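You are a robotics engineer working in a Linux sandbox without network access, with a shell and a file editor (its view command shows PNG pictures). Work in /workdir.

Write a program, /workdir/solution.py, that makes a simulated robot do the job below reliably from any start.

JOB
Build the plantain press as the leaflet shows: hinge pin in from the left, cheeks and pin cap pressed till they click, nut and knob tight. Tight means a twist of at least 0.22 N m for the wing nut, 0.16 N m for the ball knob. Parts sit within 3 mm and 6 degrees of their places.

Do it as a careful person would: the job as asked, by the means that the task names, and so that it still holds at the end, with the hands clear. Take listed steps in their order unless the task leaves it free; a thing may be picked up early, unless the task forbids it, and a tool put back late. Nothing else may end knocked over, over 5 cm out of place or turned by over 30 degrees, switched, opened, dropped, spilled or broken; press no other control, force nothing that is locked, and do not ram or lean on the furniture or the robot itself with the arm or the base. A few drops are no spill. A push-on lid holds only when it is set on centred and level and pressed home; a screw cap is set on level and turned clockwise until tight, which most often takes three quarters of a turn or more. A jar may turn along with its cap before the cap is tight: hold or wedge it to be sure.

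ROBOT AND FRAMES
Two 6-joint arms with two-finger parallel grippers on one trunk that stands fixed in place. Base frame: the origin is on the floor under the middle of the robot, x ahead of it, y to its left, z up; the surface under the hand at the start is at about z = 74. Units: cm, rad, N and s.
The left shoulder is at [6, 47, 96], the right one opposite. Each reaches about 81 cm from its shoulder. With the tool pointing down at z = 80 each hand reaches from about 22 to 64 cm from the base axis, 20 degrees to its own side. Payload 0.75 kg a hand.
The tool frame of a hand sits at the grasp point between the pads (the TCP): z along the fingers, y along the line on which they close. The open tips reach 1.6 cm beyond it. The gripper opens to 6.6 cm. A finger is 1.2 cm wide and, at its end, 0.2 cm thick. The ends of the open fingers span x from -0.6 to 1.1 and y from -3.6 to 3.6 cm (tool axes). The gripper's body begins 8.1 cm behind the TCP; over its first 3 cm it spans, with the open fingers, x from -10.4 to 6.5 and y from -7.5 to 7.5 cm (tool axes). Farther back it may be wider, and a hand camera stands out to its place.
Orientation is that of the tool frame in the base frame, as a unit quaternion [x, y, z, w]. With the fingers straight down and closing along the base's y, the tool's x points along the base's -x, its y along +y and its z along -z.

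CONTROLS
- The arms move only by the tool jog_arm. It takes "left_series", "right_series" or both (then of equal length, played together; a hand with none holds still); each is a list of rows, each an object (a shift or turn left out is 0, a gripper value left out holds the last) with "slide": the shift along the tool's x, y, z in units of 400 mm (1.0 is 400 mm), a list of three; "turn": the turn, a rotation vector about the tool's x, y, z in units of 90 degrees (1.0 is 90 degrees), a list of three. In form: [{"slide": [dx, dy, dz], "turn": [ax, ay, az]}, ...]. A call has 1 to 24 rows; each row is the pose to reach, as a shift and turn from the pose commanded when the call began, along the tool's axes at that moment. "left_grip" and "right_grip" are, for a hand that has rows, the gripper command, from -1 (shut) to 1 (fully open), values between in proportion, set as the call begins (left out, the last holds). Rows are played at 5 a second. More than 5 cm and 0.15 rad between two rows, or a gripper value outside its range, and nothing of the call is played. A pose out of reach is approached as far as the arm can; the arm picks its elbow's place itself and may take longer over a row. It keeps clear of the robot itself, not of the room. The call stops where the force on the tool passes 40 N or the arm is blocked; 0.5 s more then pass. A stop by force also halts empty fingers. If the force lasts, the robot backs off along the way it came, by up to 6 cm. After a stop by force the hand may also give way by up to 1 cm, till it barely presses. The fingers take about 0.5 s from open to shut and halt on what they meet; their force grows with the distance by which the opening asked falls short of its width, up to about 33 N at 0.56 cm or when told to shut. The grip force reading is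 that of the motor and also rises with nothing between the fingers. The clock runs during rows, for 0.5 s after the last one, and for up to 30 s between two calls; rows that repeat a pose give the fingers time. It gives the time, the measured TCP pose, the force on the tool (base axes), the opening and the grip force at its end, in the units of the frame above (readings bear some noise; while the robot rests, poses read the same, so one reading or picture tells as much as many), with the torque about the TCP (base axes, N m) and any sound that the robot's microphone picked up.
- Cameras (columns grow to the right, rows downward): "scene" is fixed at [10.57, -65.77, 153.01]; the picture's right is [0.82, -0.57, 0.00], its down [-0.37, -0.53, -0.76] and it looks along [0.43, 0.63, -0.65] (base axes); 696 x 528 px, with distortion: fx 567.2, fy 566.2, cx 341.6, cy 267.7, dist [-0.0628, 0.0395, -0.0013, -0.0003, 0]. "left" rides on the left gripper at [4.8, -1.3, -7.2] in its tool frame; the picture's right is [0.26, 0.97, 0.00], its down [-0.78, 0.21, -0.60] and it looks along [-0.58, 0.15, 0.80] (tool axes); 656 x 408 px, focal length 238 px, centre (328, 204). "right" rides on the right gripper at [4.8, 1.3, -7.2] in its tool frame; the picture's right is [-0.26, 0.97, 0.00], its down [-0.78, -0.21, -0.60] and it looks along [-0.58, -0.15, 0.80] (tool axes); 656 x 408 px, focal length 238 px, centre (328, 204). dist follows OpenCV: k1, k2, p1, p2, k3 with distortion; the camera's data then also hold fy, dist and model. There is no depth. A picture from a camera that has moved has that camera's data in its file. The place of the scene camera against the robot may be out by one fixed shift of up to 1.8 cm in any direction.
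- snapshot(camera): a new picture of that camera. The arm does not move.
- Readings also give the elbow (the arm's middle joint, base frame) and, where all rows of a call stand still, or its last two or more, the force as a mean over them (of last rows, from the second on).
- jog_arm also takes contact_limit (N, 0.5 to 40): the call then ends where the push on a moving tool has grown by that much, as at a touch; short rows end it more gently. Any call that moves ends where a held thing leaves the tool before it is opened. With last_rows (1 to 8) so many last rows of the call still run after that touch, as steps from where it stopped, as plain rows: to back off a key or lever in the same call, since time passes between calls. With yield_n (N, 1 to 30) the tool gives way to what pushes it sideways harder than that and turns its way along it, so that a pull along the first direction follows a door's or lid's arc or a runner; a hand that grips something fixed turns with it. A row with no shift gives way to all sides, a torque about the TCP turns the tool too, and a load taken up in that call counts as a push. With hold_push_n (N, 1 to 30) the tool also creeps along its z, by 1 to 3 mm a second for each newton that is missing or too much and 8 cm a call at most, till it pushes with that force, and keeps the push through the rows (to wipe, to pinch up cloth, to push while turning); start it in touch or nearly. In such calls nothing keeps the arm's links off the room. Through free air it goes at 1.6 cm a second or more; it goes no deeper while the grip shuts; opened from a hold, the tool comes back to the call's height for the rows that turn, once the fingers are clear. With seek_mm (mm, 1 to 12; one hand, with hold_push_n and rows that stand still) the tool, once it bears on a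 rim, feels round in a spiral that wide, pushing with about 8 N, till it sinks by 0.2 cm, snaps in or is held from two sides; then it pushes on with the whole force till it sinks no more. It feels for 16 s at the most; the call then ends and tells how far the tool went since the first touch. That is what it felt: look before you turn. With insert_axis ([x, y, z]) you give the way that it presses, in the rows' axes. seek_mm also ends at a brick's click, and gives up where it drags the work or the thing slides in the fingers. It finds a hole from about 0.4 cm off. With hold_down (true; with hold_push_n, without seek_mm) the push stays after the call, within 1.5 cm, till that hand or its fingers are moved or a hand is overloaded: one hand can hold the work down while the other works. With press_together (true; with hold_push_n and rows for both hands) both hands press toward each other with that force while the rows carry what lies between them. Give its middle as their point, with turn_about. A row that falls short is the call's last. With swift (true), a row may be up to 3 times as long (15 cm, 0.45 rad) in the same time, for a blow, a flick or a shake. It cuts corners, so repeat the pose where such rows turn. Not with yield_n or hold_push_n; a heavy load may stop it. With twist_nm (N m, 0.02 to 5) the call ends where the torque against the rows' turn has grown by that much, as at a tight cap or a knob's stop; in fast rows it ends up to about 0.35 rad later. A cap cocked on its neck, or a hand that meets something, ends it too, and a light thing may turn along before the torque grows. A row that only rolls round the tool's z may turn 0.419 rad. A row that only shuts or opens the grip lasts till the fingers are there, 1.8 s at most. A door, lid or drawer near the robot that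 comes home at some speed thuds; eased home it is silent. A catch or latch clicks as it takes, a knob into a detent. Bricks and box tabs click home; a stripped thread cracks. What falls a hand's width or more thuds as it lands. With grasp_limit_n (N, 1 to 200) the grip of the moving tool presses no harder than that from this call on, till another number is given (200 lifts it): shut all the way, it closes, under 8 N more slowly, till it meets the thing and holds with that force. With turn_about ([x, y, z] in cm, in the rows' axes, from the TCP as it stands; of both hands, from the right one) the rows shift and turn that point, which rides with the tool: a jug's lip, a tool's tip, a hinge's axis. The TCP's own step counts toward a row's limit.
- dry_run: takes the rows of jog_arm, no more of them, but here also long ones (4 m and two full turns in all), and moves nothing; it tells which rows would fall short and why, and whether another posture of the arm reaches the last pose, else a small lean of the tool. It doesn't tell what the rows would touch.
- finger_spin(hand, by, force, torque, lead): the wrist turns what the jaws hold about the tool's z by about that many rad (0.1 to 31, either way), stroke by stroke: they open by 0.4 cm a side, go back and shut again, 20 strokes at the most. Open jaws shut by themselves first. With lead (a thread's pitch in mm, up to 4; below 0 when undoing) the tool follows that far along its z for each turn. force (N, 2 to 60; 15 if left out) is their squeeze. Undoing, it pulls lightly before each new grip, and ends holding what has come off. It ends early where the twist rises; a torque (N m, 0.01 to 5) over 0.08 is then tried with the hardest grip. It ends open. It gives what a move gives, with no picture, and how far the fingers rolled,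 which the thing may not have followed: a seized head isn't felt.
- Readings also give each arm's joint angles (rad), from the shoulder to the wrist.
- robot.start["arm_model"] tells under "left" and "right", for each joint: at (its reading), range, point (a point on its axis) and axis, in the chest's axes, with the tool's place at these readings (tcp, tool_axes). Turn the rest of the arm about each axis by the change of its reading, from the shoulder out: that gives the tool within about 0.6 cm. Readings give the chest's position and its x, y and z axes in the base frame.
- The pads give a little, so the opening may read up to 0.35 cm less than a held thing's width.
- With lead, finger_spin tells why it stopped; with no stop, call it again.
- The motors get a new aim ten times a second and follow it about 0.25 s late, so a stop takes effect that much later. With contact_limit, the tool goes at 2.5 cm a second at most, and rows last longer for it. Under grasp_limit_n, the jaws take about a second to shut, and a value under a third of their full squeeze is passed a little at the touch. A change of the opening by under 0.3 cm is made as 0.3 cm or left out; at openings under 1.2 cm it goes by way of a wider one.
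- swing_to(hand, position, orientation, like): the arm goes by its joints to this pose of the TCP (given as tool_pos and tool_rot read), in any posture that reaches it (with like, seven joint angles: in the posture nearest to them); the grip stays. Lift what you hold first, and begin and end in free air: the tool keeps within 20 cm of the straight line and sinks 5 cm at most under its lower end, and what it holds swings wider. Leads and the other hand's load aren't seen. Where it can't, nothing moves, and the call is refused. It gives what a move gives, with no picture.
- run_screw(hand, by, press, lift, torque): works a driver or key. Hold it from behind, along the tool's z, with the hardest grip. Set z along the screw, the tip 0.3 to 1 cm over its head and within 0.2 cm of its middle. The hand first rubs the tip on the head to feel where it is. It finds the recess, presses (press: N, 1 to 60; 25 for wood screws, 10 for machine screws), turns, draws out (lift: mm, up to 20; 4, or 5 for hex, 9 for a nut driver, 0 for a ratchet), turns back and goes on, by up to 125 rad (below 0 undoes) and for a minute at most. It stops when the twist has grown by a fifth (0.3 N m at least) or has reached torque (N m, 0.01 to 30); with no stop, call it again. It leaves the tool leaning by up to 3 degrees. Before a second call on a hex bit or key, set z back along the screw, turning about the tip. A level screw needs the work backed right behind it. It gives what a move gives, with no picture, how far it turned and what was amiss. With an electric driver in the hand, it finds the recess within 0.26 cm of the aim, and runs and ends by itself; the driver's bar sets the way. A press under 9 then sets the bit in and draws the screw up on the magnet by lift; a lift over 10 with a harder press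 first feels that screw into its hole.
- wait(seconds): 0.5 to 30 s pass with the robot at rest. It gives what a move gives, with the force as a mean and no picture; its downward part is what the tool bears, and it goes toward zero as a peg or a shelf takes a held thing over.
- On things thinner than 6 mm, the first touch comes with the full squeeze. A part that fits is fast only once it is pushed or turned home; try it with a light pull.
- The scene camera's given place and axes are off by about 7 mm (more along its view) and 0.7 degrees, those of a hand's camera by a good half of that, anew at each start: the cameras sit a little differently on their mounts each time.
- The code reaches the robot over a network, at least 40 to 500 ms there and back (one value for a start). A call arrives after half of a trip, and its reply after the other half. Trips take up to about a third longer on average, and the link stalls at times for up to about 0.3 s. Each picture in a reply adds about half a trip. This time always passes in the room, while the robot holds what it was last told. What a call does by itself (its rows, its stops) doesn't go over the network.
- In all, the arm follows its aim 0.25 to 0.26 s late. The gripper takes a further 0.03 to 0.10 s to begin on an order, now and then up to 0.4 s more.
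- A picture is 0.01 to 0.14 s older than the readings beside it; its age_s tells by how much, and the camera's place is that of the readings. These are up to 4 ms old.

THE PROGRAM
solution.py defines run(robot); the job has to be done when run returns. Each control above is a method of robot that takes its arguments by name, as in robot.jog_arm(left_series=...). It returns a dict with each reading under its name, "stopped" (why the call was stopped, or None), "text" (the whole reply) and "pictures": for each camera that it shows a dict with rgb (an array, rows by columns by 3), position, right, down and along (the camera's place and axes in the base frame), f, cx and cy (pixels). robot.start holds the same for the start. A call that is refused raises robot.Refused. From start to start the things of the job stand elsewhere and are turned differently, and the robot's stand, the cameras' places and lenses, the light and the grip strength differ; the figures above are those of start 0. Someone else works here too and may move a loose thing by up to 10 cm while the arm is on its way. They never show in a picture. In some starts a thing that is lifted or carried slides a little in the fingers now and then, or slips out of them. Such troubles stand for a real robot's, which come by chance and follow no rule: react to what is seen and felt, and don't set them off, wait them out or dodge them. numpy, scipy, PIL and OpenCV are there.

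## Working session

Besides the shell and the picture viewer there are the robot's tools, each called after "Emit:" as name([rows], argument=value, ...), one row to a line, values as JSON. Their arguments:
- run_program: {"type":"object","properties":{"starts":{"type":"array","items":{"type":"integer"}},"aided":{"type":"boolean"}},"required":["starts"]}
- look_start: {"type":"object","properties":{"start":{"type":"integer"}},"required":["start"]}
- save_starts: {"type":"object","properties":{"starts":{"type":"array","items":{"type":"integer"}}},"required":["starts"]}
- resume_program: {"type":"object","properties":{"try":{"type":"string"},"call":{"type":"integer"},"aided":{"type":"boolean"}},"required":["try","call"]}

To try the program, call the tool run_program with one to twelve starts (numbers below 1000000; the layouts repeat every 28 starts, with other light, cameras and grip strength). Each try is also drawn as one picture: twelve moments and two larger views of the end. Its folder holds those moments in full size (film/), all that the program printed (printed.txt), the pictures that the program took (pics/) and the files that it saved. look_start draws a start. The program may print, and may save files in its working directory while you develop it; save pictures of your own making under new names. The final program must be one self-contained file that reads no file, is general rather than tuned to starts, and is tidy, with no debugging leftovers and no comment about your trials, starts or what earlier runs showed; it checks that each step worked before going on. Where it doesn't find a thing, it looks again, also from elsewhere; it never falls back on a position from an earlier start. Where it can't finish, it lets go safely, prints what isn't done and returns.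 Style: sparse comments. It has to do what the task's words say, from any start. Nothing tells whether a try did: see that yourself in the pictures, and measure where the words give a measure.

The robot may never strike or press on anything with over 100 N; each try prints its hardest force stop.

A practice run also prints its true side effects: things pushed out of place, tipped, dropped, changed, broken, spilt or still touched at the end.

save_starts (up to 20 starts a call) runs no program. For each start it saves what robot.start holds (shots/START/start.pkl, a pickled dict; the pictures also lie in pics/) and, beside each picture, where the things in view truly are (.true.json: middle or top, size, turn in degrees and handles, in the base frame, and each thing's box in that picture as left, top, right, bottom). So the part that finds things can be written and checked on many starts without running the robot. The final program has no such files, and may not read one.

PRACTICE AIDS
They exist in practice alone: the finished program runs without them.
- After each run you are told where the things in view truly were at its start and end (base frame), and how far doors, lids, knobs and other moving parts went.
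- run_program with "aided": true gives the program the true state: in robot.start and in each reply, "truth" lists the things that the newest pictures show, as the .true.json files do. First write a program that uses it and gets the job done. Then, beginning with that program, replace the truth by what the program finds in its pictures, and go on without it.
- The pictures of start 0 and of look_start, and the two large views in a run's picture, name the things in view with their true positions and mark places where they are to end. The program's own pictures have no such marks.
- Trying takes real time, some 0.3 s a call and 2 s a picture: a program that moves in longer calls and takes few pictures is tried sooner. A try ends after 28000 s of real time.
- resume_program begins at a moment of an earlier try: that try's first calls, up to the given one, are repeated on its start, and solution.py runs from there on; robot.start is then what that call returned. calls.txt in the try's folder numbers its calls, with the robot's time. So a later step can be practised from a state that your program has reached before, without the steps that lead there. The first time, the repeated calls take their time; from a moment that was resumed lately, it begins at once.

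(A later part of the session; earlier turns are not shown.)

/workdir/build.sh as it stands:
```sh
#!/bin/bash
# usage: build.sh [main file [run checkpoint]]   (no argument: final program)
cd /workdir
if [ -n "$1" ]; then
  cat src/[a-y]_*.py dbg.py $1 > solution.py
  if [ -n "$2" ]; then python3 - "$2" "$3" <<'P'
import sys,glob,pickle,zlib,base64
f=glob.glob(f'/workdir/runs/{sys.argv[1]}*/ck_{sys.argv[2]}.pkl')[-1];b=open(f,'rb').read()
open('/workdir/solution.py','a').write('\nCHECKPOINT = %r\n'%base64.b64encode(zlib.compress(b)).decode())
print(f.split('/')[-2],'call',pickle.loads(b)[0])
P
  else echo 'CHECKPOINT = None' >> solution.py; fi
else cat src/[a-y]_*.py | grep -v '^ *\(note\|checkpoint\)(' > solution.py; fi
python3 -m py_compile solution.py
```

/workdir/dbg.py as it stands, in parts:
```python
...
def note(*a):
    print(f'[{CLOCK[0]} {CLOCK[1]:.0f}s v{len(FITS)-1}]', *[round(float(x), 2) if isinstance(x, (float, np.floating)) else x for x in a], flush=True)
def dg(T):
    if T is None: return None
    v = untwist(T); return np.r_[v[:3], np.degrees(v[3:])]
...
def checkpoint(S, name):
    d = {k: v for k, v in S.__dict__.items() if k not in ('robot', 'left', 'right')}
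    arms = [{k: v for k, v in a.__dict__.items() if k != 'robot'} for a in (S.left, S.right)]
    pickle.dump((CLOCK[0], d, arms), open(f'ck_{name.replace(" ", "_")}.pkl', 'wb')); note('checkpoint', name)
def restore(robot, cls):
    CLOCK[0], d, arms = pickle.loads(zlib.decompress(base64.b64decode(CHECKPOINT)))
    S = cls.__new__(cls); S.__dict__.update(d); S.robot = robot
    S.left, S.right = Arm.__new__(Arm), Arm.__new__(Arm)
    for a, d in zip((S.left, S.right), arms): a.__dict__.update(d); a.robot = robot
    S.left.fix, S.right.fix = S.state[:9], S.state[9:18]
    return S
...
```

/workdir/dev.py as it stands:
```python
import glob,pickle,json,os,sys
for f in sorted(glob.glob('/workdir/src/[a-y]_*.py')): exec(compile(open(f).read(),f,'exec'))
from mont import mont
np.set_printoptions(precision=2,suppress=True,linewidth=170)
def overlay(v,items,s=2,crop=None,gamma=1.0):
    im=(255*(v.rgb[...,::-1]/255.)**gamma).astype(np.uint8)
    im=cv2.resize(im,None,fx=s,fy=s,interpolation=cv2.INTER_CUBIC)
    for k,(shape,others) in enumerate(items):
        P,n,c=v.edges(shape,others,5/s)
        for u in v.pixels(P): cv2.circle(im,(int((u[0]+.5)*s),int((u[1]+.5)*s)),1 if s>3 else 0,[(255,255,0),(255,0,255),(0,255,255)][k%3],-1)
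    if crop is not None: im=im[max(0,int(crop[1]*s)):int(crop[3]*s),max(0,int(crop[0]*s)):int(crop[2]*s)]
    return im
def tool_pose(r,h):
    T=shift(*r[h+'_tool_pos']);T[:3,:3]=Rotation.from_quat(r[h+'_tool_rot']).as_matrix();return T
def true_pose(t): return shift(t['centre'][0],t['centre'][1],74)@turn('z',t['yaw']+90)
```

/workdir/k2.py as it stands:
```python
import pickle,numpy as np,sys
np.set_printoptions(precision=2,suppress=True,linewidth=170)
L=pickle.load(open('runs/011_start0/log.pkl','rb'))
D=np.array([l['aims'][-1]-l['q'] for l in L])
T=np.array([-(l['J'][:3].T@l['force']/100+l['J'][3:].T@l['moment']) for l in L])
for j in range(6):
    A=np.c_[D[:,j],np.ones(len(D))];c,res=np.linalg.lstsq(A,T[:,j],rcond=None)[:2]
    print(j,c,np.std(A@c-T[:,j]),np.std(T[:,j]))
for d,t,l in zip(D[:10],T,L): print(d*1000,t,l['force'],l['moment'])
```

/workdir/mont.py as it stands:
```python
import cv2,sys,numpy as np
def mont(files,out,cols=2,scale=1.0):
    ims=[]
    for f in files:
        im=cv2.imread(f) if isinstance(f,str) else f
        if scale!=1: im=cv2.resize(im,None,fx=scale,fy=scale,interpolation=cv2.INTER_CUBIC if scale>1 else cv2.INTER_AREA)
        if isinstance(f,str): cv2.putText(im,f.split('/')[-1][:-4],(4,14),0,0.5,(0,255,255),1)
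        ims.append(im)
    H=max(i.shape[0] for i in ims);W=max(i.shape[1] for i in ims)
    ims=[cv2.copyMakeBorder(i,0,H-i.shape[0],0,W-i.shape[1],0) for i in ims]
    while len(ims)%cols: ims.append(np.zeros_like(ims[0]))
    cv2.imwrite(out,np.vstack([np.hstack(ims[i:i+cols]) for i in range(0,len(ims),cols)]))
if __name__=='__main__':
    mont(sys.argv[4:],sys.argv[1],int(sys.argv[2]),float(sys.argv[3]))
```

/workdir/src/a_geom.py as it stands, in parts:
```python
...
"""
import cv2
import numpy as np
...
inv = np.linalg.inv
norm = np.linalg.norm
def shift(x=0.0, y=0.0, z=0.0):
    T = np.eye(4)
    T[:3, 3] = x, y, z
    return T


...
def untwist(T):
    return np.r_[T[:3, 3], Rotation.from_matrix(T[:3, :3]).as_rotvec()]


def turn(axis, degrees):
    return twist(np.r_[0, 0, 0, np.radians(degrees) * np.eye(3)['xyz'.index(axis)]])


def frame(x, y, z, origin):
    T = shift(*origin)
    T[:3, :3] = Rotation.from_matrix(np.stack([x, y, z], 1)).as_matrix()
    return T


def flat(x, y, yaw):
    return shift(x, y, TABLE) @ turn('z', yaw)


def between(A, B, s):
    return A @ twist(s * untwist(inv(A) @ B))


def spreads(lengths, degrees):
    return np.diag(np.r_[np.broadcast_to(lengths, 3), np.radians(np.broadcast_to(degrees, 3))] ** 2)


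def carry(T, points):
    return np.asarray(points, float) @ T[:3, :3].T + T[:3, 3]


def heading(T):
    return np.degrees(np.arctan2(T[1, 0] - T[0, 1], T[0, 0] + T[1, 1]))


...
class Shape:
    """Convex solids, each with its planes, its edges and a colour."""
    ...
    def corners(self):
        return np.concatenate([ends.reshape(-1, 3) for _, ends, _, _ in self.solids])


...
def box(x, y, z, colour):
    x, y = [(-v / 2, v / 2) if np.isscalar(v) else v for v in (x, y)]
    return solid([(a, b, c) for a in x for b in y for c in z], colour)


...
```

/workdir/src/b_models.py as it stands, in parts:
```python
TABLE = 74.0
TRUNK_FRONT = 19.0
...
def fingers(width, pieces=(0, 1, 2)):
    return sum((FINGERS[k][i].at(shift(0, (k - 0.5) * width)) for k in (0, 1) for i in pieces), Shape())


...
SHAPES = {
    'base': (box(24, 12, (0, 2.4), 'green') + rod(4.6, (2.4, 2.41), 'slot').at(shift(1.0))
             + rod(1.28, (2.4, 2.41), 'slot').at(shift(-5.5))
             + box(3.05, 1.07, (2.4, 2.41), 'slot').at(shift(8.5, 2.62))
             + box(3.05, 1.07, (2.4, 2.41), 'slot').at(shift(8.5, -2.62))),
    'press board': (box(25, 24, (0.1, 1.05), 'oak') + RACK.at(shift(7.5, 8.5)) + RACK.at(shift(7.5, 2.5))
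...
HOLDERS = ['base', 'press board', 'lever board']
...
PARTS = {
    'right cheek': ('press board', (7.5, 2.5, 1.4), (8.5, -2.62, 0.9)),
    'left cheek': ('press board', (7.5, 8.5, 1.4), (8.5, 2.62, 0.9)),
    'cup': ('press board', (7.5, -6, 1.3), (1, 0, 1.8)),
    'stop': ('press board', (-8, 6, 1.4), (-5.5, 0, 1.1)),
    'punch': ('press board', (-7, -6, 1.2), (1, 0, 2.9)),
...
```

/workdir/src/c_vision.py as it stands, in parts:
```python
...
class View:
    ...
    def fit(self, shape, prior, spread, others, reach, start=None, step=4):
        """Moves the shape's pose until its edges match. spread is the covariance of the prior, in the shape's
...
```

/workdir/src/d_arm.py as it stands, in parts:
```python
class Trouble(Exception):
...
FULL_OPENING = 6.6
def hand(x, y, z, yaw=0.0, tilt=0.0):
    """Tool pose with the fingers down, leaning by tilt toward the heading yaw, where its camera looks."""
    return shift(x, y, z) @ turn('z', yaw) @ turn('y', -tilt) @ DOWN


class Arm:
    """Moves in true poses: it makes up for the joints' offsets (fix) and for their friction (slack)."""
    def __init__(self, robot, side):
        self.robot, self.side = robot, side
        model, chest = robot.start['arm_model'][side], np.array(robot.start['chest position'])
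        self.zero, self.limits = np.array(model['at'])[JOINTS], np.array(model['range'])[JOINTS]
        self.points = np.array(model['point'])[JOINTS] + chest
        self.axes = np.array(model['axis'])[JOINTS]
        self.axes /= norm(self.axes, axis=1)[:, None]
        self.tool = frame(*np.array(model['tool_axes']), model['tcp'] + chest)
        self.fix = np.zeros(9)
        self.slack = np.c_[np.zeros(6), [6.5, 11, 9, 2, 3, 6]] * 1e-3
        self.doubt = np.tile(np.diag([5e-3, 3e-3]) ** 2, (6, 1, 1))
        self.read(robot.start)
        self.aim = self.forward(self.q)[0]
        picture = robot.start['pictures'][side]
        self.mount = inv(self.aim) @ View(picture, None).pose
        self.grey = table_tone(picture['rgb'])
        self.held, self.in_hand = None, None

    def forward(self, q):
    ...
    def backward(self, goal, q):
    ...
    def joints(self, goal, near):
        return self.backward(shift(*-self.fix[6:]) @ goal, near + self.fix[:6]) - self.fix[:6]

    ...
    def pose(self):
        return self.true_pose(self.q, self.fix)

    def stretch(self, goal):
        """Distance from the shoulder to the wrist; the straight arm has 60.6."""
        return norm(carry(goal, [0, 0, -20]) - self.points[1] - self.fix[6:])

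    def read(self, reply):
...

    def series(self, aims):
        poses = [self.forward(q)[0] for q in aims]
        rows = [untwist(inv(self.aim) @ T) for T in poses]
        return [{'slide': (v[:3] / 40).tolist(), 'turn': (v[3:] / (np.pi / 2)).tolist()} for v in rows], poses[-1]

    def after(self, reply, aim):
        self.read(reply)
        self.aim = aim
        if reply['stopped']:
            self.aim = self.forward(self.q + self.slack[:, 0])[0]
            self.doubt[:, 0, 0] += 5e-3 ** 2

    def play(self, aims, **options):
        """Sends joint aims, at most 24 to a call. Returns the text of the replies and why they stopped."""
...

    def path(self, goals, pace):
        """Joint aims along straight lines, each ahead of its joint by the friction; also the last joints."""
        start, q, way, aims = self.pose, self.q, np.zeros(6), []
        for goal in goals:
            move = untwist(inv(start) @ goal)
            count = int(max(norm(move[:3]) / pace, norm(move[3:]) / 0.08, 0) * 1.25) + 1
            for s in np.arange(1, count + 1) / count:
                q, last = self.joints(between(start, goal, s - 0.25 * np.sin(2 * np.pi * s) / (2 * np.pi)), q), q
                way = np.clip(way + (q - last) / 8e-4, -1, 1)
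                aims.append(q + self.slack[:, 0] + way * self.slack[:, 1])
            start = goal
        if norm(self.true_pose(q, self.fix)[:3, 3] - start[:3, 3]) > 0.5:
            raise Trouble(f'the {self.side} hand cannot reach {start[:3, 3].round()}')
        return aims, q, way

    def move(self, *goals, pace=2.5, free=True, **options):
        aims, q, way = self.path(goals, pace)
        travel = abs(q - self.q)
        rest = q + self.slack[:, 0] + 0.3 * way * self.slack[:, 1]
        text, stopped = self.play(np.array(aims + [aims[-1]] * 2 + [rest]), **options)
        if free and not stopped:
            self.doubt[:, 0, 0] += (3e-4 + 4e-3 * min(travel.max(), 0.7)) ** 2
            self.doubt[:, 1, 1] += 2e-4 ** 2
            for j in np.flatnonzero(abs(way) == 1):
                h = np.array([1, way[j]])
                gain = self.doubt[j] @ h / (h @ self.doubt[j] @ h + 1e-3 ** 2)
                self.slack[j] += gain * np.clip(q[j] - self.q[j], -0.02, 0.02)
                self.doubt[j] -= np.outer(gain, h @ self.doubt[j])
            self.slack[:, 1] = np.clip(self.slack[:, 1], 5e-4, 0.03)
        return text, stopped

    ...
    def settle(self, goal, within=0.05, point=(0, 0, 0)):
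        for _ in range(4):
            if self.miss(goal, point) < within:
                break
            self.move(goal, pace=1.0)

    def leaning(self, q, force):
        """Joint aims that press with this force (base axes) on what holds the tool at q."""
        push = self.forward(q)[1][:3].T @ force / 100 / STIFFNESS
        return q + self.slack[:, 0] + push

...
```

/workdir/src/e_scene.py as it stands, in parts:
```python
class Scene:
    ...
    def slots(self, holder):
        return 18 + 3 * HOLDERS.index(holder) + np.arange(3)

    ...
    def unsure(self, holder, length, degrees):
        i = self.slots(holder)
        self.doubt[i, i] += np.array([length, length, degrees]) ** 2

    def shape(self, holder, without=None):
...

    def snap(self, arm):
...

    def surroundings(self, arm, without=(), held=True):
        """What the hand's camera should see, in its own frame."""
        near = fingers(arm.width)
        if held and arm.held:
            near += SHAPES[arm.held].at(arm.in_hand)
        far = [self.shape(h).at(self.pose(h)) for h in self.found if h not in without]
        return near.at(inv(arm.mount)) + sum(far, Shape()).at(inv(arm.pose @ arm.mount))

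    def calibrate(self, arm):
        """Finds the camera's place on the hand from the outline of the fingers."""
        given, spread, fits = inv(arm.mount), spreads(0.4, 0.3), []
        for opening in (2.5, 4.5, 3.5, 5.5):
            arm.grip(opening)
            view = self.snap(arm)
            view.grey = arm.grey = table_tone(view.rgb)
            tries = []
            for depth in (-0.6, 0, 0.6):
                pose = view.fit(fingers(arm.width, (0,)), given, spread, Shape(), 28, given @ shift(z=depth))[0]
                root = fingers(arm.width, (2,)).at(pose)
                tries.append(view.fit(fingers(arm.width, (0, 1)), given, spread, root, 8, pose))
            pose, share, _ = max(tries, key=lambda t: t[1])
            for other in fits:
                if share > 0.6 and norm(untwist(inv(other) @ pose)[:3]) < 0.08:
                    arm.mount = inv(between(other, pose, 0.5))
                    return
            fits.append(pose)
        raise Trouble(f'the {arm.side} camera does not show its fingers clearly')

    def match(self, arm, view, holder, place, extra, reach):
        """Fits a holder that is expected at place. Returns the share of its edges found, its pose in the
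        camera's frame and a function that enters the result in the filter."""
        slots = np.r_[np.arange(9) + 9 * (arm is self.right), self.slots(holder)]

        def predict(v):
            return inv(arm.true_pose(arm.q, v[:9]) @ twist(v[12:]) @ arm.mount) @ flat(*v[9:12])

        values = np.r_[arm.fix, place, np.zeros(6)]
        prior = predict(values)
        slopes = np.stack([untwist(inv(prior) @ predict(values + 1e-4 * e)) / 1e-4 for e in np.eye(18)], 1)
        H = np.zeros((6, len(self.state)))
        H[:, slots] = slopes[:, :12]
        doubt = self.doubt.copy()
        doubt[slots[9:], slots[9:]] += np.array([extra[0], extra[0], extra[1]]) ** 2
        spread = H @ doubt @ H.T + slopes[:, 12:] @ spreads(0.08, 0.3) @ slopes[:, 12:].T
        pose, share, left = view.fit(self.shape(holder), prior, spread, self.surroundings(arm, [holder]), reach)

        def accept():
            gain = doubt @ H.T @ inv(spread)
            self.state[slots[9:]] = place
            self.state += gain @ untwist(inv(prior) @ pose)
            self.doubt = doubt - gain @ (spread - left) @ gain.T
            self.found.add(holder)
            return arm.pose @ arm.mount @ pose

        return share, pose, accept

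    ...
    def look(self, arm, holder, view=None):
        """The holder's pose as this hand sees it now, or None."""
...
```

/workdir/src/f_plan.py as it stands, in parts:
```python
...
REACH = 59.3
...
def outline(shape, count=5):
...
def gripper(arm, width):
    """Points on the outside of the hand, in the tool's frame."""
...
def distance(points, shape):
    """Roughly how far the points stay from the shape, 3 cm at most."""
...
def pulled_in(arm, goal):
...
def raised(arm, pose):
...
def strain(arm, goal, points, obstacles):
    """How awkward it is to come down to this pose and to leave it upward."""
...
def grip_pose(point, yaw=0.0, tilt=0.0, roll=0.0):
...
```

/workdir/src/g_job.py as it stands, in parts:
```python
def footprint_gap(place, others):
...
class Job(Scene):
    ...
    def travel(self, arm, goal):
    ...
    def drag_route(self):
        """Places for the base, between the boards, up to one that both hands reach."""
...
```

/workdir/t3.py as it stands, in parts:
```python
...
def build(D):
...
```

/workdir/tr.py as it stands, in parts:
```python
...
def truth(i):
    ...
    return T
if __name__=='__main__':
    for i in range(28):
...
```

```bash
cd /workdir; cat >> k2.py <<'EOF'
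A=np.c_[D,np.ones(len(D))];C=np.linalg.lstsq(A,T,rcond=None)[0];print(C.T,np.std(A@C-T,0))
print(L[0]['slack'].T*1000)
for l in L[:12]: print((l['aims'][-1]-L[0]['q0'])*1000,(l['q']-L[0]['q0'])*1000)
EOF
python3 k2.py | tail -22; cat kin.py | head -40
```

```text
[-26.04  -7.53  31.77  11.84 -45.95  19.53] [-1.67  2.11 -1.3   0.64 -2.57  0.89] [-11.37   5.     7.88] [ 0.8  0.  -0.8]
[-18.12 -16.36  29.37   2.97  -7.61  -6.9 ] [-1.18  1.79  1.93 -0.22  1.09 -0.01] [ 3.91 -4.58  1.22] [ 0.23 -0.07  0.05]
[[ 68.06  -1.14  -5.69  25.63 -10.76 -11.44  -0.16]
 [ 13.51 141.93 103.16  -1.07 -38.98 -23.74  -0.08]
 [ 13.96   3.47 106.3    9.49  12.19 -37.09  -2.04]
 [  8.53  -0.72  -9.84  34.17  -4.51   9.33   0.25]
 [  9.36 -66.24  62.37   6.66  36.75 -23.54  -2.1 ]
 [ -3.88   1.65   9.92  14.11   2.19  25.37  -0.18]] [0.19 1.56 1.5  0.1  0.77 0.06]
[[  0.03  -8.77  17.2   -1.13 -16.29   2.14]
 [  6.     3.44   5.69   1.57   2.72   5.58]]
[  0.98  -1.56   8.66  34.76 -25.7  -10.13] [ -4.45   0.95  -1.68  14.57   1.47 -14.02]
[ 26.25 -10.22  18.39 -38.93  -3.61   8.24] [ 11.9    0.79  -5.98 -41.52   7.6   14.01]
[-13.59  -4.15  12.48  -4.86 -34.59 -13.36] [  2.94   4.36 -12.14 -10.31  11.42  -6.65]
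[-23.69 -12.57  23.21 -18.7  -17.03  79.06] [  5.17   1.36  -6.14 -16.06   9.8   39.89]
[ 36.96  -5.17  18.19 -18.98 -33.26  77.33] [ 10.89  -0.7   -3.06 -37.04   7.38  57.55]
[  1.32 -14.91  20.17  21.   -10.64  68.91] [  3.62   1.05  -5.65 -10.33  12.29  54.3 ]
[-36.8   -8.31  16.23 -36.15  -9.22  58.56] [  5.46   4.05 -11.92 -14.95  16.05  50.06]
[  7.47 -12.6   25.36  -0.38 -15.75  42.63] [  4.51   2.79  -9.38 -14.06  14.95  42.69]
[-28.13  -3.65  21.6   21.83 -31.71  50.52] [ -2.1    3.88 -10.17   9.99  14.24  30.99]
[-24.66 -15.46  25.73  27.77   2.54  -2.35] [-6.54  0.9  -3.64 24.8  10.14  4.55]
[-18.04 -16.65  20.7   16.46   0.49 -32.76] [ -6.9    1.6   -5.73  27.19  12.51 -18.64]
[-22.75  -6.54  24.52  35.96 -33.76  -0.71] [ -6.22   3.01  -7.97  23.73  12.41 -14.61]
exec(open('dev.py').read())
class Kin:
    def __init__(s,m,chest):
        k=[0,1,3,4,5,6];s.at=np.array(m['at'])[k];s.pt=np.array(m['point'])[k]+chest;s.ax=np.array(m['axis'])[k];s.ax/=norm(s.ax,axis=1)[:,None]
        s.T=shift(*(np.array(m['tcp'])+chest));s.T[:3,:3]=np.array(m['tool_axes']).T;s.T=twist(untwist(s.T))
    def fk(s,q):
        T=np.eye(4);A=[];P=[]
        for a,p,d in zip(s.ax,s.pt,q-s.at):
            A.append(T[:3,:3]@a);P.append(carry(T,p));T=T@shift(*p)@twist(np.r_[0,0,0,a*d])@shift(*-p)
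        T=T@s.T;A=np.array(A)
        return T,np.c_[np.cross(A,T[:3,3]-P),A].T
    def ik(s,G,q):
        for i in range(6):
            T,J=s.fk(q);q=q+np.linalg.solve(J,np.r_[G[:3,3]-T[:3,3],untwist(G@inv(T))[3:]])
        return q
```

```bash
cd /workdir; cat > m2.py <<'EOF'
def main(robot):
    self=restore(robot,Job);arm=self.left
    grip = shift(1, 4.15, 1.45) @ turn('x', -11) @ hand(0, 0, 0, 0, 10) @ shift(-0.7, 0, -1.55)
    B=self.look(arm,'base')
    route=self.drag_route();note(route)
    at=B@grip
    for place in route:
        goal=flat(*place)@grip
        aims=[];q=arm.joints(at,arm.q);q0=q;a0=arm.backward(arm.aim,arm.q)
        for s in np.linspace(0,1,9)[1:]:
            q=arm.joints(between(at,goal,s),q);aims.append(a0+q-q0)
        at=goal
        arm.play(np.array(aims+aims[-1:]*2),hold_push_n=3,insert_axis=(-arm.aim[2,:3]).tolist())
        seen = arm.pose @ inv(grip)
        self.state[self.slots('base')] = *seen[:2, 3], heading(seen)
        self.unsure('base', 1, 4)
        B = self.look(arm, 'base')
        note(place, arm.width, arm.force, dg(B), dg(inv(B) @ arm.pose @ inv(grip)))
    arm.grip(5.2)
    arm.move(shift(z=10) @ arm.pose)
    note(dg(self.look(arm, 'base')))
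    # true sag
    for g in (hand(40,15,88,-20,0),hand(55,30,85,0,20),hand(30,10,95,-40,0)):
        q=arm.joints(g,arm.q);T=arm.forward(q)[0]
        r=robot.swing_to(hand='left',position=T[:3,3].tolist(),orientation=Rotation.from_matrix(T[:3,:3]).as_quat().tolist());arm.after(r,T)
        note('swing',(q-arm.q)*1000)
        E=[]
        for s in (1,-1,1,-1):
            arm.play(np.array([q+s*.03,q+s*.03,q+s*.03,q+s*.015,q,q,q,q]));E.append((q-arm.q)*1000)
        E=np.array(E);note('sag',E.mean(0),'w',(E[1::2].mean(0)-E[::2].mean(0))/2,E[0]-E[2],arm.q)
EOF
./build.sh m2.py 010 gripped
```

```text
010_start0 call 33
```

Emit:
resume_program(try="010_start0", call=33)

```text
start 0: the program ran to its end; ended at 71 s after 9 calls; force stops 0; side effects: press base is still touched; picture: runs/012_start0/film.png
truly, at the start (base frame, cm): press base middle [58.1, 11.1, 75.2], turned -87.0 degrees; lever stop middle [44.3, 41.8, 77.7], turned -89.0 degrees; cup mould middle [60.1, 30.2, 76.6], turned -89.0 degrees; punch middle [45.6, 29.9, 78.8], turned -89.0 degrees; press lever middle [48.5, -17.2, 78.1], turned -92.0 degrees; hinge pin middle [51.8, 38.9, 76.8], turned 1.0 degrees; thick washer middle [41.1, -8.4, 76.3], turned -92.0 degrees; hinge cheek middle [59.8, 44.7, 79.4], turned -89.0 degrees; hinge cheek middle [59.9, 38.7, 79.4], turned -89.0 degrees; pin cap middle [41.3, -1.9, 76.2], turned -2.0 degrees; wing nut middle [49.3, -3.7, 76.3], turned -92.0 degrees; ball knob middle [56.7, -5.4, 77.7], turned -92.0 degrees; press board middle [52.5, 36.0, 75.4], turned -89.0 degrees; lever board middle [49.1, -9.7, 75.4], turned -92.0 degrees
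truly, at the end (base frame, cm): press base middle [55.1, 12.1, 75.2], turned -84.0 degrees; cup mould middle [60.1, 30.2, 76.6], turned -89.0 degrees; punch middle [45.6, 29.9, 78.8], turned -89.0 degrees; press lever middle [48.5, -17.2, 78.1], turned -92.0 degrees; thick washer middle [41.1, -8.4, 76.3], turned -92.0 degrees; hinge cheek middle [59.8, 44.7, 79.4], turned -89.0 degrees; hinge cheek middle [59.9, 38.7, 79.4], turned -89.0 degrees; pin cap middle [41.3, -1.9, 76.2], turned -2.0 degrees; ball knob middle [56.7, -5.4, 77.7], turned -92.0 degrees; press board middle [52.5, 36.0, 75.4], turned -89.0 degrees; lever board middle [49.1, -9.7, 75.4], turned -92.0 degrees
[34 0s v0] [array([53.09, 10.62,  3.  ]), array([46.89, 10.62,  3.  ]), array([40.7 , 10.12,  3.  ]), array([34.5 ,  9.62,  3.  ])]
[36 61s v1] [53.09 10.62  3.  ] 3.84 [23.42 -7.03  2.77] [57.44 12.03 74.02  0.09  0.06  5.1 ] [-0.54 -0.08  0.52 -2.63 -4.3   0.93]
[37 64s v1] ROBOT jog_arm ['stopped in row 7 (left hand): the held thing left the tool; the commanded pose is now the measured one']
[38 64s v2] [46.89 10.62  3.  ] 0.0 [-7.   3.1  1.6] [56.29 12.02 74.06  0.16  0.09  5.9 ] [-1.68  1.72  1.38 -2.21 -4.57  1.12]
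[40 67s v3] [40.7  10.12  3.  ] 0.0 [7.01 2.34 2.26] [57.71 12.17 73.89 -0.38  0.52  5.22] [-6.99  2.37 -0.37 -1.59 -5.62  3.18]
Traceback (most recent call last):
ValueError: not enough values to unpack (expected 2, got 0)

During handling of the above exception, another exception occurred:

Traceback (most recent call last):
  File "solution.py", line 791, in run
    try: main(Spy(robot))
         ~~~~^^^^^^^^^^^^
  File "solution.py", line 811, in main
    note(place, arm.width, arm.force, dg(B), dg(inv(B) @ arm.pose @ inv(grip)))
                                                ~~~^^^
numpy.linalg.LinAlgError: 0-dimensional array given. Array must be at least two-dimensional
```

```bash
cd /workdir; sed -i 's/^STIFFNESS = .*/STIFFNESS = np.array([70, 265, 227, 35, 58, 25.0])/' src/d_arm.py
cat > m2.py <<'EOF'
def main(robot):
    self=restore(robot,Job);arm=self.left
    def hook(B):
        for tilt in range(-6,40,2):
            g=shift(*carry(B,[-.6,0,1.75]))@turn('x',-15)@hand(0,0,0,0,tilt)@shift(-.6,0,-1.55)
            if arm.stretch(g)<58.5:return g
    B = self.pose('base')
    arm.grip(0)
    self.travel(arm, pulled_in(arm, shift(z=11) @ hook(B)))
    for height in (4, 1.6):
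        B = self.look(arm, 'base')
        arm.move(shift(.5,0,height) @ hook(B), pace=1.0)
    B = self.look(arm, 'base')
    arm.move(shift(.5,0,-0.1) @ hook(B), pace=0.3, free=False)
    def tip():return carry(inv(B)@arm.pose,[.6,0,1.55])
    B = self.look(arm, 'base');note(tip(),arm.force)
    checkpoint(self,'hooked')
    F=np.array([-14,0,-7.])
    for k in range(1,12):
        goal=shift(-2.0)@B;goal[1,3]=10.5
        at=arm.pose;q=arm.q;a0=arm.backward(arm.aim,q)
        q1=arm.joints(hook(goal),q);a1=arm.leaning(q1,F)+np.clip((q1-q)/2e-3,-1,1)*arm.slack[:,1]
        _,st=arm.play(np.array([a0+s*(a1-a0) for s in (.2,.4,.6,.8,1,1,1)]))
        seen=carry(arm.pose,[.6,0,1.55])
        self.state[18:20]=seen[:2]+[.8,0];self.unsure('base', 1, 3)
        B = self.look(arm, 'base')
        note(dg(B)[[0,1,5]],'tip',tip(),arm.force,(q1-arm.q)*1000)
        if tip()[2]>2.4:break
    arm.move(shift(z=10) @ arm.pose)
    note(dg(self.look(arm, 'base')))
    # true sag
    for g in (hand(40,15,88,-20,0),hand(55,30,88,0,20),hand(30,10,95,-40,0)):
        q=arm.joints(g,arm.q);T=arm.forward(q)[0]
        r=robot.swing_to(hand='left',position=T[:3,3].tolist(),orientation=Rotation.from_matrix(T[:3,:3]).as_quat().tolist());arm.after(r,T)
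        note('swing',(q-arm.q)*1000)
        E=[]
        for s in (1,-1,1,-1):
            arm.play(np.array([q+s*.015,q+s*.03,q+s*.03,q+s*.015,q,q,q,q]));E.append((q-arm.q)*1000)
        E=np.array(E);note('sag',E.mean(0),'w',(E[1::2].mean(0)-E[::2].mean(0))/2,E[0]-E[2],arm.q)
EOF
./build.sh m2.py 009 survey
```

```text
009_start0 call 22
```

Emit:
resume_program(try="009_start0", call=22)

```text
start 0: the program ran to its end; ended at 86 s after 33 calls; force stops 0; side effects: press base is still touched; picture: runs/013_start0/film.png
truly, at the start (base frame, cm): press base middle [58.1, 11.1, 75.2], turned -87.0 degrees; lever stop middle [44.3, 41.8, 77.7], turned -89.0 degrees; cup mould middle [60.1, 30.2, 76.6], turned -89.0 degrees; punch middle [45.6, 29.9, 78.8], turned -89.0 degrees; press lever middle [48.5, -17.2, 78.1], turned -92.0 degrees; hinge pin middle [51.8, 38.9, 76.8], turned 1.0 degrees; thick washer middle [41.1, -8.4, 76.3], turned -92.0 degrees; hinge cheek middle [59.8, 44.7, 79.4], turned -89.0 degrees; hinge cheek middle [59.9, 38.7, 79.4], turned -89.0 degrees; pin cap middle [41.3, -1.9, 76.2], turned -2.0 degrees; wing nut middle [49.3, -3.7, 76.3], turned -92.0 degrees; ball knob middle [56.7, -5.4, 77.7], turned -92.0 degrees; press board middle [52.5, 36.0, 75.4], turned -89.0 degrees; lever board middle [49.1, -9.7, 75.4], turned -92.0 degrees
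truly, at the end (base frame, cm): press base middle [39.7, 11.9, 75.2], turned -87.0 degrees; lever stop middle [44.3, 41.8, 77.7], turned -89.0 degrees; cup mould middle [60.1, 30.2, 76.6], turned -89.0 degrees; punch middle [45.6, 29.9, 78.8], turned -89.0 degrees; press lever middle [48.5, -17.2, 78.1], turned -92.0 degrees; thick washer middle [41.1, -8.4, 76.3], turned -92.0 degrees; hinge cheek middle [59.8, 44.7, 79.4], turned -89.0 degrees; hinge cheek middle [59.9, 38.7, 79.4], turned -89.0 degrees; pin cap middle [41.3, -1.9, 76.2], turned -2.0 degrees; wing nut middle [49.3, -3.7, 76.3], turned -92.0 degrees; ball knob middle [56.7, -5.4, 77.7], turned -92.0 degrees; lever board middle [49.1, -9.7, 75.4], turned -92.0 degrees; press board middle [52.5, 36.0, 75.4], turned -89.0 degrees
[32 56s v3] [-0.21  0.03  1.46] [-0.7  0.5  0.7]
[32 56s v3] checkpoint hooked
[34 58s v4] [57.68 11.41  2.79] tip [-0.74  0.01  1.47] [26.47 -4.62  4.67] [17.98  1.44 -9.72 -9.13 -1.38  1.64]
[36 61s v5] [56.09 11.4   3.02] tip [-0.83 -0.05  1.32] [14.82  3.04  3.54] [13.47 -4.45 -4.06  0.58 -6.77  3.1 ]
[38 64s v6] [54.25 11.4   3.02] tip [-0.91 -0.13  1.15] [18.6  -0.63  4.33] [ 9.77 -5.65 -9.35 -0.51 -8.59 -0.51]
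[40 66s v7] [52.59 11.48  2.84] tip [-0.98 -0.16  1.05] [25.1  -3.57  3.09] [ 11.4   -4.81 -14.39  -0.6   -0.7   -2.43]
[42 69s v8] [50.99 11.52  2.69] tip [-0.97 -0.13  1.06] [25.31 -4.21  3.38] [15.2  -9.93 -5.03 -5.74 -9.78  1.53]
[44 72s v9] [49.39 11.56  2.6 ] tip [-0.98 -0.15  1.05] [25.14 -3.6   3.78] [ 14.58  -5.62 -14.57  -2.64   0.21   2.01]
[46 74s v10] [47.81 11.58  2.42] tip [-0.99 -0.13  1.05] [24.03 -3.31  3.07] [ 14.22 -10.11  -5.01   3.12 -10.49 -10.94]
[48 77s v11] [46.2  11.62  2.4 ] tip [-0.97 -0.13  1.05] [23.76 -2.82  2.77] [15.65 -8.47 -9.48  0.12 -7.51 -4.96]
[50 80s v12] [44.45 11.63  2.26] tip [-0.97 -0.12  1.05] [23.33 -2.7   2.99] [ 14.97  -6.4  -13.87  -0.62  -8.4    0.41]
[52 82s v13] [42.76 11.64  2.14] tip [-0.96 -0.11  1.05] [22.77 -3.23  2.13] [ 16.39  -8.18 -12.62  -2.35  -7.57  -2.03]
[54 85s v14] [41.06 11.64  1.93] tip [-0.97 -0.12  1.05] [22.43 -1.71  2.27] [ 13.64  -6.14 -14.8    5.9   -4.18  -9.65]
Traceback (most recent call last):
  File "solution.py", line 791, in run
    try: main(Spy(robot))
         ~~~~^^^^^^^^^^^^
  File "solution.py", line 822, in main
    arm.move(shift(z=10) @ arm.pose)
    ~~~~~~~~^^^^^^^^^^^^^^^^^^^^^^^^
  File "solution.py", line 480, in move
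    text, stopped = self.play(np.array(aims + [aims[-1]] * 2 + [rest]), **options)
                    ~~~~~~~~~^^^^^^^^^^^^^^^^^^^^^^^^^^^^^^^^^^^^^^^^^^^^^^^^^^^^^
  File "solution.py", line 757, in play_
    q = self.q.copy(); r = _play(self, aims, **o)
                           ~~~~~^^^^^^^^^^^^^^^^^
  File "solution.py", line 454, in play
    reply = self.robot.jog_arm(**{self.side + '_series': rows}, **options)
  File "solution.py", line 770, in f
    out = getattr(s.r, n)(**k); CLOCK[0] += 1; CLOCK[1] = out.get('clock', CLOCK[1])
Refused: row 1 steps farther than a row can; nothing moved
```

```bash
cd /workdir
cat > lay.py <<'EOF'
exec(open('dev.py').read())
import tr
def layout(i):
    T=tr.truth(i);g=lambda k:true_pose(T[k][0])
    if 'press board' in T:P=g('press board')
    else:
        k,n=[(k,n) for k,n in (('cup mould','cup'),('punch','punch'),('lever stop','stop')) if k in T][0]
        P=g(k)@shift(-PARTS[n][1][0],-PARTS[n][1][1])
    return g('press base'),P,g('lever board')
if __name__=='__main__':
  im=np.full((4*250,7*200,3),255,np.uint8)
  for i in range(28):
    B,P,Lb=layout(i)
    o=box(25,24,(-9,9),'oak').at(P)+box(25,24,(-9,9),'oak').at(Lb)
    yaw=heading(B);row=[]
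    for x in np.linspace(B[0,3],34,6):
        ys=np.arange(-2,22,.5);g=np.array([footprint_gap((x,y,yaw),o) for y in ys]);ok=ys[g>1.0]
        row.append('%4.1f-%4.1f'%(ok.min(),ok.max()) if len(ok) else 'none %.1f'%g.max())
    print(i,B[:2,3],round(yaw),'gap0 %.1f'%footprint_gap((*B[:2,3],yaw),o),*row)
    for T,s,c in ((B,(24,12),(0,140,0)),(P,(25,24),(0,100,200)),(Lb,(25,24),(0,100,200))):
        p=carry(T,[(a*s[0]/2,b*s[1]/2,0) for a,b in ((1,1),(1,-1),(-1,-1),(-1,1))])
        cv2.polylines(im,[np.c_[i%7*200+(58-p[:,1])*2,i//7*250+(95-p[:,0])*2].astype(np.int32)],True,c)
    cv2.putText(im,str(i),(i%7*200+5,i//7*250+15),0,.5,(0,0,0))
  cv2.imwrite('v/a.png',im)
EOF
python3 lay.py
```

```text
0 [58.1 11.1] 3 gap0 2.1 10.5-16.5 10.5-16.5 10.5-16.5 10.5-16.0 10.0-16.0 10.0-16.0
1 [55.8  9.7] 2 gap0 3.0  5.5-15.5  5.5-15.0  5.0-15.0  5.0-15.0  5.0-15.0  5.0-14.5
2 [54.3 10. ] -7 gap0 3.0  6.0-14.0  6.0-14.5  5.5-16.0  5.5-17.5  5.5-19.0  4.5-20.5
3 [51.7  8.9] 1 gap0 2.2  7.0-11.5  7.5-11.5  6.0-11.5  4.5-21.5  3.0-21.5  2.0-21.5
4 [52.  10.4] -7 gap0 2.8  9.0-17.0  9.0-18.0  8.5-18.5  8.5-19.5  8.5-20.5  8.5-21.0
5 [60.1 11. ] -3 gap0 3.0  6.0-14.0  6.5-14.5  6.0-14.0  5.5-15.0  4.5-15.0  4.0-21.5
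6 [55.7 11.4] -6 gap0 2.7  7.5-13.0  8.0-12.5  7.5-13.0  7.0-13.0  6.0-13.5  5.5-14.5
7 [54.7  7.5] -2 gap0 3.0  5.0- 9.5  5.5-10.0  5.5-10.0  5.5-10.0  6.0-10.5  6.0-19.5
8 [57.8 11. ] 3 gap0 3.0  9.0-16.5  8.5-16.0  8.0-15.5  7.5-15.5  7.0-15.0  6.5-15.0
9 [55.2  8.9] 1 gap0 1.9  7.5-11.0  7.5-11.0  7.5-11.0  7.5-11.0  7.5-11.0  7.5-15.5
10 [54.9 12.4] 2 gap0 3.0 10.0-15.0  9.5-15.0  9.5-15.0  8.5-14.5  6.5-14.5  4.5-14.5
11 [52.1 11.1] 8 gap0 1.8 10.5-14.0 10.0-14.0  9.5-14.0  9.0-14.0  8.0-14.0  7.5-14.0
12 [52.2  8.7] -8 gap0 2.5  7.5-15.0  7.5-15.5  7.0-16.0  7.0-17.0  7.0-17.5  7.0-18.0
13 [52.4 11.5] -3 gap0 2.5  6.0-13.0  6.0-12.0  6.5-12.5  6.5-12.5  7.0-13.0  7.0-13.0
14 [53.7 12. ] -3 gap0 3.0  7.0-16.0  8.0-15.5  8.0-16.0  8.5-16.0  8.5-16.5  8.5-16.5
15 [56.   9.6] -6 gap0 3.0  6.0-14.0  6.5-14.0  7.0-15.0  7.5-17.0  8.0-19.5  8.5-21.5
16 [51.6  9.9] 3 gap0 2.4  8.5-14.0  8.5-13.5  8.0-13.0  7.5-13.0  8.0-13.0  7.5-13.0
17 [54.  11.7] -2 gap0 3.0  5.5-14.0  6.0-14.0  6.0-14.0  6.0-14.0  6.0-14.5  6.5-21.5
18 [51.4  9.4] -12 gap0 3.0  7.0-13.0  7.0-13.0  7.5-13.5  7.5-14.5  7.5-15.0  7.5-15.5
19 [52.3  8.9] 2 gap0 3.0  6.5-11.0  6.5-10.5  6.5-11.0  6.0-11.5  5.5-13.0  4.5-14.5
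20 [53.   8.6] 7 gap0 3.0  4.0-13.5  4.0-13.0  3.5-12.5  3.0-12.5  2.0-12.0  1.5-13.5
21 [61.2 11.7] 3 gap0 2.4 10.5-17.5 10.0-17.0  9.5-17.0  9.0-17.0  8.5-17.0  7.5-16.5
22 [58.8  9. ] 3 gap0 3.0  5.5-15.0  6.0-14.5  6.0-14.0  5.5-14.0  5.5-13.5  5.5-13.5
23 [58.7  9.8] 10 gap0 3.0  7.5-14.5  7.5-14.0  6.5-13.0  5.5-12.5  4.5-12.0  4.0-11.5
24 [58.6  8.8] -9 gap0 2.6  7.0-12.0  8.0-13.5  8.0-13.5  8.0-15.0  8.0-15.5  8.0-21.5
25 [58.1 10.6] -3 gap0 3.0  4.0-13.0  5.0-13.5  6.0-13.5  6.0-14.0  6.5-14.5  6.5-15.0
26 [58.6 12.1] 0 gap0 3.0 10.0-16.0  9.5-15.5 10.0-15.5  9.5-15.0  9.0-15.5  7.0-15.0
27 [57.3  8.3] 2 gap0 3.0  5.5-11.5  5.5-11.5  5.5-11.5  5.5-11.0  5.0-12.0  5.0-13.0
```

```bash
cd /workdir; python3 - <<'EOF'
import re
s=open('src/d_arm.py').read()
a=s.index('    def series(self');b=s.index('    def path(self')
s=s[:a]+'''    def rows(self, poses):
        rows = [untwist(inv(self.aim) @ T) for T in poses]
        return [{'slide': (v[:3] / 40).tolist(), 'turn': (v[3:] / (np.pi / 2)).tolist()} for v in rows]

    def poses(self, aims):
        poses = [self.aim]
        for q in aims:
            last, T = poses[-1], self.forward(q)[0]
            step = untwist(inv(last) @ T)
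            count = int(max(norm(step[:3]) / 4.5, norm(step[3:]) / 0.14)) + 1
            poses += [between(last, T, s / count) for s in range(1, count + 1)]
        return np.array(poses[1:])

    def after(self, reply, aim):
        self.read(reply)
        self.aim = aim
        if reply['stopped']:
            self.aim, self.adrift = self.forward(self.q + self.slack[:, 0])[0], True

    def play(self, aims, **options):
        """Sends joint aims, at most 24 to a call. Returns the text of the replies and why they stopped."""
        poses, text = self.poses(aims), ''
        for part in np.array_split(poses, -(-len(poses) // 24)):
            reply = self.robot.jog_arm(**{self.side + '_series': self.rows(part)}, **options)
            self.after(reply, part[-1])
            text += reply['text']
            if reply['stopped']:
                break
        return text, reply['stopped']

'''+s[b:]
s=s.replace('''        if free and not stopped:
            self.doubt[:, 0, 0] +=''','''        if free and not stopped and self.adrift:
            lag = np.where(abs(way) == 1, self.q - q, 0)
            self.aim, self.adrift = self.forward(rest + lag)[0], False
            self.doubt[:, 0, 0] += 3e-3 ** 2
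        elif free and not stopped:
            self.doubt[:, 0, 0] +=''')
s=s.replace("self.held, self.in_hand = None, None","self.held, self.in_hand, self.adrift = None, None, False")
open('src/d_arm.py','w').write(s)

s=open('src/e_scene.py').read()
a=s.index('    def surroundings');b=s.index('    def calibrate')
s=s[:a]+'''    def things(self, without=None):
        return sum((self.shape(h, without).at(self.pose(h)) for h in self.found if h != without), Shape())

    def surroundings(self, arm, without=None):
        """What the hand's camera should see, in its own frame."""
        near = fingers(arm.width)
        if arm.held not in (None, without):
            near += SHAPES[arm.held].at(arm.in_hand)
        return near.at(inv(arm.mount)) + self.things(without).at(inv(arm.pose @ arm.mount))

'''+s[b:]
s=s.replace("self.surroundings(arm, [holder])","self.surroundings(arm, holder)")
s+='''
    def sight(self, arm, view, part, prior, spread, reach=8):
        """Fits one part near the pose prior. Returns its pose and the share of its edges found."""
        camera = arm.pose @ arm.mount
        pose, share, _ = view.fit(SHAPES[part], inv(camera) @ prior, spread, self.surroundings(arm, part), reach, step=2)
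        return camera @ pose, share
'''
open('src/e_scene.py','w').write(s)
EOF
cat > src/g_job.py <<'EOF'


def spins(axis, angles):
    return [turn(axis, a) for a in angles]


AS_IS, ROUND = [np.eye(4)], spins('z', range(-100, 101, 20))
# Part: hand, point to pinch, width there, heading of the hand, turns that leave it alike, length of its fit.
Handling = namedtuple('Handling', 'side point width yaw turns depth')
HANDLING = {
    'right cheek': Handling('left', (0, 0, 6.6), 1.4, 0, AS_IS, 1.5),
    'left cheek': Handling('left', (0, 0, 6.6), 1.4, 0, AS_IS, 1.5),
    'cup': Handling('left', (0, 0, 2.0), 5.8, 0, ROUND, 0.6),
    'stop': Handling('left', (0, 0, 3.6), 2.2, 0, ROUND, 1.3),
    'punch': Handling('left', (0, 0, 4.3), 1.2, 0, spins('z', (0, -90)), 1.5),
    'lever': Handling('right', (-2.6, 0, 1.5), 3.6, 0, AS_IS, 4.3),
    'pin': Handling('left', (0, 0.9, 0.35), 1.8, -90, spins('y', range(-30, 31, 10)), 7.9),
    'cap': Handling('right', (0, -1.2, 0.35), 2.0, 90, spins('y', range(-30, 31, 10)), 1.3),
    'washer': Handling('right', (0, 0, 0.7), 2.7, 0, ROUND, 2.1),
    'nut': Handling('right', (0, 0, 1.2), 1.75, 90, spins('z', (0, 180)), 1.6),
    'knob': Handling('right', (0, 0, 3.5), 3.7, 0, ROUND, 1.6),
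}


def footprint_gap(place, others):
    base = np.c_[outline(box(24, 12, (0.5, 0.6), 'green'), 13)[:, :2], np.full(13 * 12, 0.5)]
    return distance(carry(flat(*place), base), others)


class Job(Scene):
    def park(self, arm):
        s = 1 if arm is self.left else -1
        arm.move(raised(arm, arm.pose), hand(34, 38 * s, 98, -15 * s))

    def travel(self, arm, goal):
        arm.move(raised(arm, arm.pose), raised(arm, goal), goal)

    def see(self, arm, holder, view=None):
        pose = self.look(arm, holder, view)
        if pose is None:
            raise Trouble(f'the {holder} is not to be seen')
        return pose

    def survey(self):
        for arm, s, board in ((self.right, -1, 'lever board'), (self.left, 1, 'press board')):
            arm.move(hand(40, s * 30, 98, -s * 10, -5))
            self.calibrate(arm)
            arm.grip(FULL_OPENING)
            arm.move(hand(50, s * 27, 100, -s * 15, 5))
            view = self.snap(arm)
            for holder in (board, 'base'):
                T = self.look(arm, holder, view)
                note(holder, dg(T))
            if arm is self.right:
                self.park(arm)

    def next_drag(self, goal_x):
        """The next short shift of the base between the boards, toward where both hands reach it."""
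        x, y, yaw = self.state[self.slots('base')]
        boards = sum((box(25, 24, (-9, 9), 'oak').at(self.pose(b)) for b in HOLDERS[1:]), Shape())
        dx = max(goal_x - x, -4.0)

        def cost(dy):
            gaps = [footprint_gap((x + s * dx, y + dy, yaw), boards) for s in (1, 1.7)]
            return sum(max(2.0 - g, 0) ** 2 for g in gaps) + 0.5 * abs(y + dy - 6) + 0.1 * dy ** 2

        return np.array([dx, min(np.linspace(-0.4, 0.4, 9) * dx, key=cost), 0])

    def draw_base_near(self):
        """Hooks the shut fingers into the round recess and pulls."""
        arm, tip = self.left, np.array([0.6, 0, 1.55])

        def hook(place):
            poses = [shift(*place) @ turn('x', -15) @ hand(0, 0, 0, 0, tilt) @ shift(*-tip) for tilt in range(-6, 42, 2)]
            return next((T for T in poses if arm.stretch(shift(z=2) @ T) < REACH - 0.7), poses[-1])

        def recess(height, x=0.0):
            return carry(base, [1, 0, height]) + [x, 0, 0]

        base = self.pose('base')
        goal_x = TRUNK_FRONT + 2.0 - carry(turn('z', heading(base)), SHAPES['base'].corners())[:, 0].min()
        arm.grip(0)
        self.travel(arm, pulled_in(arm, hook(recess(12))))
        for height in (5.5, 3.2, 1.3):
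            base = self.see(arm, 'base')
            arm.move(hook(recess(height, -0.9)), pace=0.8, free=height > 3)
        for _ in range(16):
            base = self.see(arm, 'base')
            step = self.next_drag(goal_x)
            note(dg(base)[[0, 1, 5]], step, carry(inv(base) @ arm.pose, tip), arm.force)
            if step[0] > -0.7 or carry(inv(base) @ arm.pose, tip)[2] > 2.3:
                break
            along = step / norm(step)
            q = arm.joints(hook(recess(1.3) + step + 1.9 * along), arm.q)
            start = arm.backward(arm.aim, arm.q)
            end = arm.leaning(q, 17 * along + [0, 0, -6]) + np.clip((q - arm.q) / 2e-3, -1, 1) * arm.slack[:, 1]
            arm.play([start + s * (end - start) for s in (0.1, 0.25, 0.4, 0.55, 0.7, 0.85, 1, 1)])
            self.state[self.slots('base')[:2]] = (carry(arm.pose, tip) - 1.9 * along - base[:3, 0])[:2]
            self.unsure('base', 0.7, 2)
        arm.move(shift(x=0.6) @ arm.pose, shift(0.6, 0, 10) @ arm.pose, pace=1.5, free=False)
        note(dg(self.see(arm, 'base')))

    def place_of(self, part):
        return self.pose('base') @ shift(*PARTS[part][2])

    def best_turn(self, arm, part, pose, grip, width, turns):
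        """The turn of a round or square part with which the hand comes at it most easily, and its strain."""
        points, obstacles = gripper(arm, width), self.things(part)
        obstacles += box((0, TRUNK_FRONT), 60, (TABLE, TABLE + 9), 'black')
        near = carry(pose, [0, 0, 0])
        obstacles.solids = [s for s in obstacles.solids if (s[0] @ np.r_[near, 1]).max() < 16]
        return min(((strain(arm, pose @ T @ grip, points, obstacles), T) for T in turns), key=lambda t: t[0])

    def plan_grip(self, arm, part, pose):
        how, options = HANDLING[part], []
        for tilt in range(20 if part in ('pin', 'cap') else 0, 41, 4):
            for roll in ((0, 4, 7) if part == 'lever' else (0,)):
                grip = grip_pose(how.point, how.yaw, tilt, roll)
                first, T = self.best_turn(arm, part, pose, grip, min(how.width + 1.6, FULL_OPENING), how.turns)
                second, _ = self.best_turn(arm, part, self.place_of(part), grip, how.width + 0.8,
                                           ROUND if part == 'nut' else how.turns)
                options.append((first + second + (tilt / 30) ** 2 + (roll / 6) ** 2, T @ grip, tilt, roll, first, second))
        best = min(options, key=lambda t: t[0])
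        note('grip', part, best[2:], dg(best[1]))
        return best[1]

    def find(self, arm, part):
        """Looks at the part where it last sat."""
        holder, seat = self.sits[part]
        view = self.snap(arm)
        under = self.see(arm, holder, view)
        pose, share = self.sight(arm, view, part, under @ seat, spreads((0.1, 0.1, 0.04), (0.4, 0.4, 1.5)))
        note('find', part, share, dg(inv(under @ shift(*PARTS[part][2 if holder == 'base' else 1])) @ pose))
        if share > 0.5:
            self.sits[part] = holder, inv(under) @ pose
        return pose

    def check_hold(self, arm, view, spread):
        pose, share = self.sight(arm, view, arm.held, arm.pose @ arm.in_hand, spread)
        note('hold', share, arm.width, dg(inv(arm.pose @ arm.in_hand) @ pose))
        if share > 0.5:
            arm.in_hand = inv(arm.pose) @ pose

    def pick(self, part):
        how = HANDLING[part]
        arm = getattr(self, how.side)
        holder, seat = self.sits[part]
        pose = self.pose(holder) @ seat
        grip = self.plan_grip(arm, part, pose)
        top = SHAPES[part].corners()[:, 2].max() - how.point[2] + 1.2
        arm.grip(min(how.width + 1.6, FULL_OPENING), 1)
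        self.travel(arm, pulled_in(arm, shift(z=top + 4) @ pose @ grip))
        arm.move(pulled_in(arm, shift(z=top + 0.4) @ self.find(arm, part) @ grip), pace=1.2)
        pose = self.find(arm, part)
        arm.move(pulled_in(arm, shift(z=top) @ pose @ grip), pose @ grip, pace=0.8)
        arm.settle(pose @ grip, 0.1)
        pose = self.find(arm, part)
        note('at grip', dg(inv(pose @ grip) @ arm.pose))
        arm.grip(0, 5)
        arm.held, arm.in_hand = part, inv(arm.pose) @ pose
        del self.sits[part]
        note('width', arm.width)
        arm.move(shift(z=1.0) @ arm.pose, shift(z=2.5) @ arm.pose, pulled_in(arm, shift(z=6) @ arm.pose), pace=0.7, free=False)
        self.check_hold(arm, self.snap(arm), spreads(0.15, 3))

    def aim_part(self, arm, seat):
        """Looks at the base and the held part; returns the tool's pose that puts the part in its seat."""
        view = self.snap(arm)
        base = self.see(arm, 'base', view)
        self.check_hold(arm, view, spreads(0.06, 1))
        return base @ seat @ inv(arm.in_hand)

    def bring(self, part):
        how = HANDLING[part]
        arm = getattr(self, how.side)
        _, T = self.best_turn(arm, part, self.place_of(part), inv(arm.in_hand), how.width + 0.8,
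                              ROUND if part == 'nut' else how.turns)
        seat = shift(*PARTS[part][2]) @ T
        self.travel(arm, pulled_in(arm, shift(z=how.depth + 3.5) @ self.pose('base') @ seat @ inv(arm.in_hand)))
        for gap in (1.2, 0.35):
            goal = shift(z=how.depth + gap) @ self.aim_part(arm, seat)
            arm.move(goal, pace=0.8)
        return arm, seat
EOF
sed -i 's/^import cv2/from collections import namedtuple\n\nimport cv2/' src/a_geom.py
cat > m2.py <<'EOF'
def main(robot):
    S=Job(robot);S.survey()
    S.draw_base_near();checkpoint(S,'drag')
    S.pick('right cheek');checkpoint(S,'picked')
    arm,seat=S.bring('right cheek');checkpoint(S,'brought')
    def err(goal):return dg(inv(goal@arm.in_hand)@arm.pose@arm.in_hand)
    goal=S.aim_part(arm,seat);note(err(goal))
    arm.settle(shift(z=1.8)@goal,.04,arm.in_hand[:3,3]);note(err(goal))
    for z in (1.1,.6,0):
        arm.move(shift(z=z)@goal,pace=.25,free=False);note(z,err(goal),arm.force)
        goal=S.aim_part(arm,seat);note(err(goal))
EOF
./build.sh m2.py
```

```text
(no output)
```

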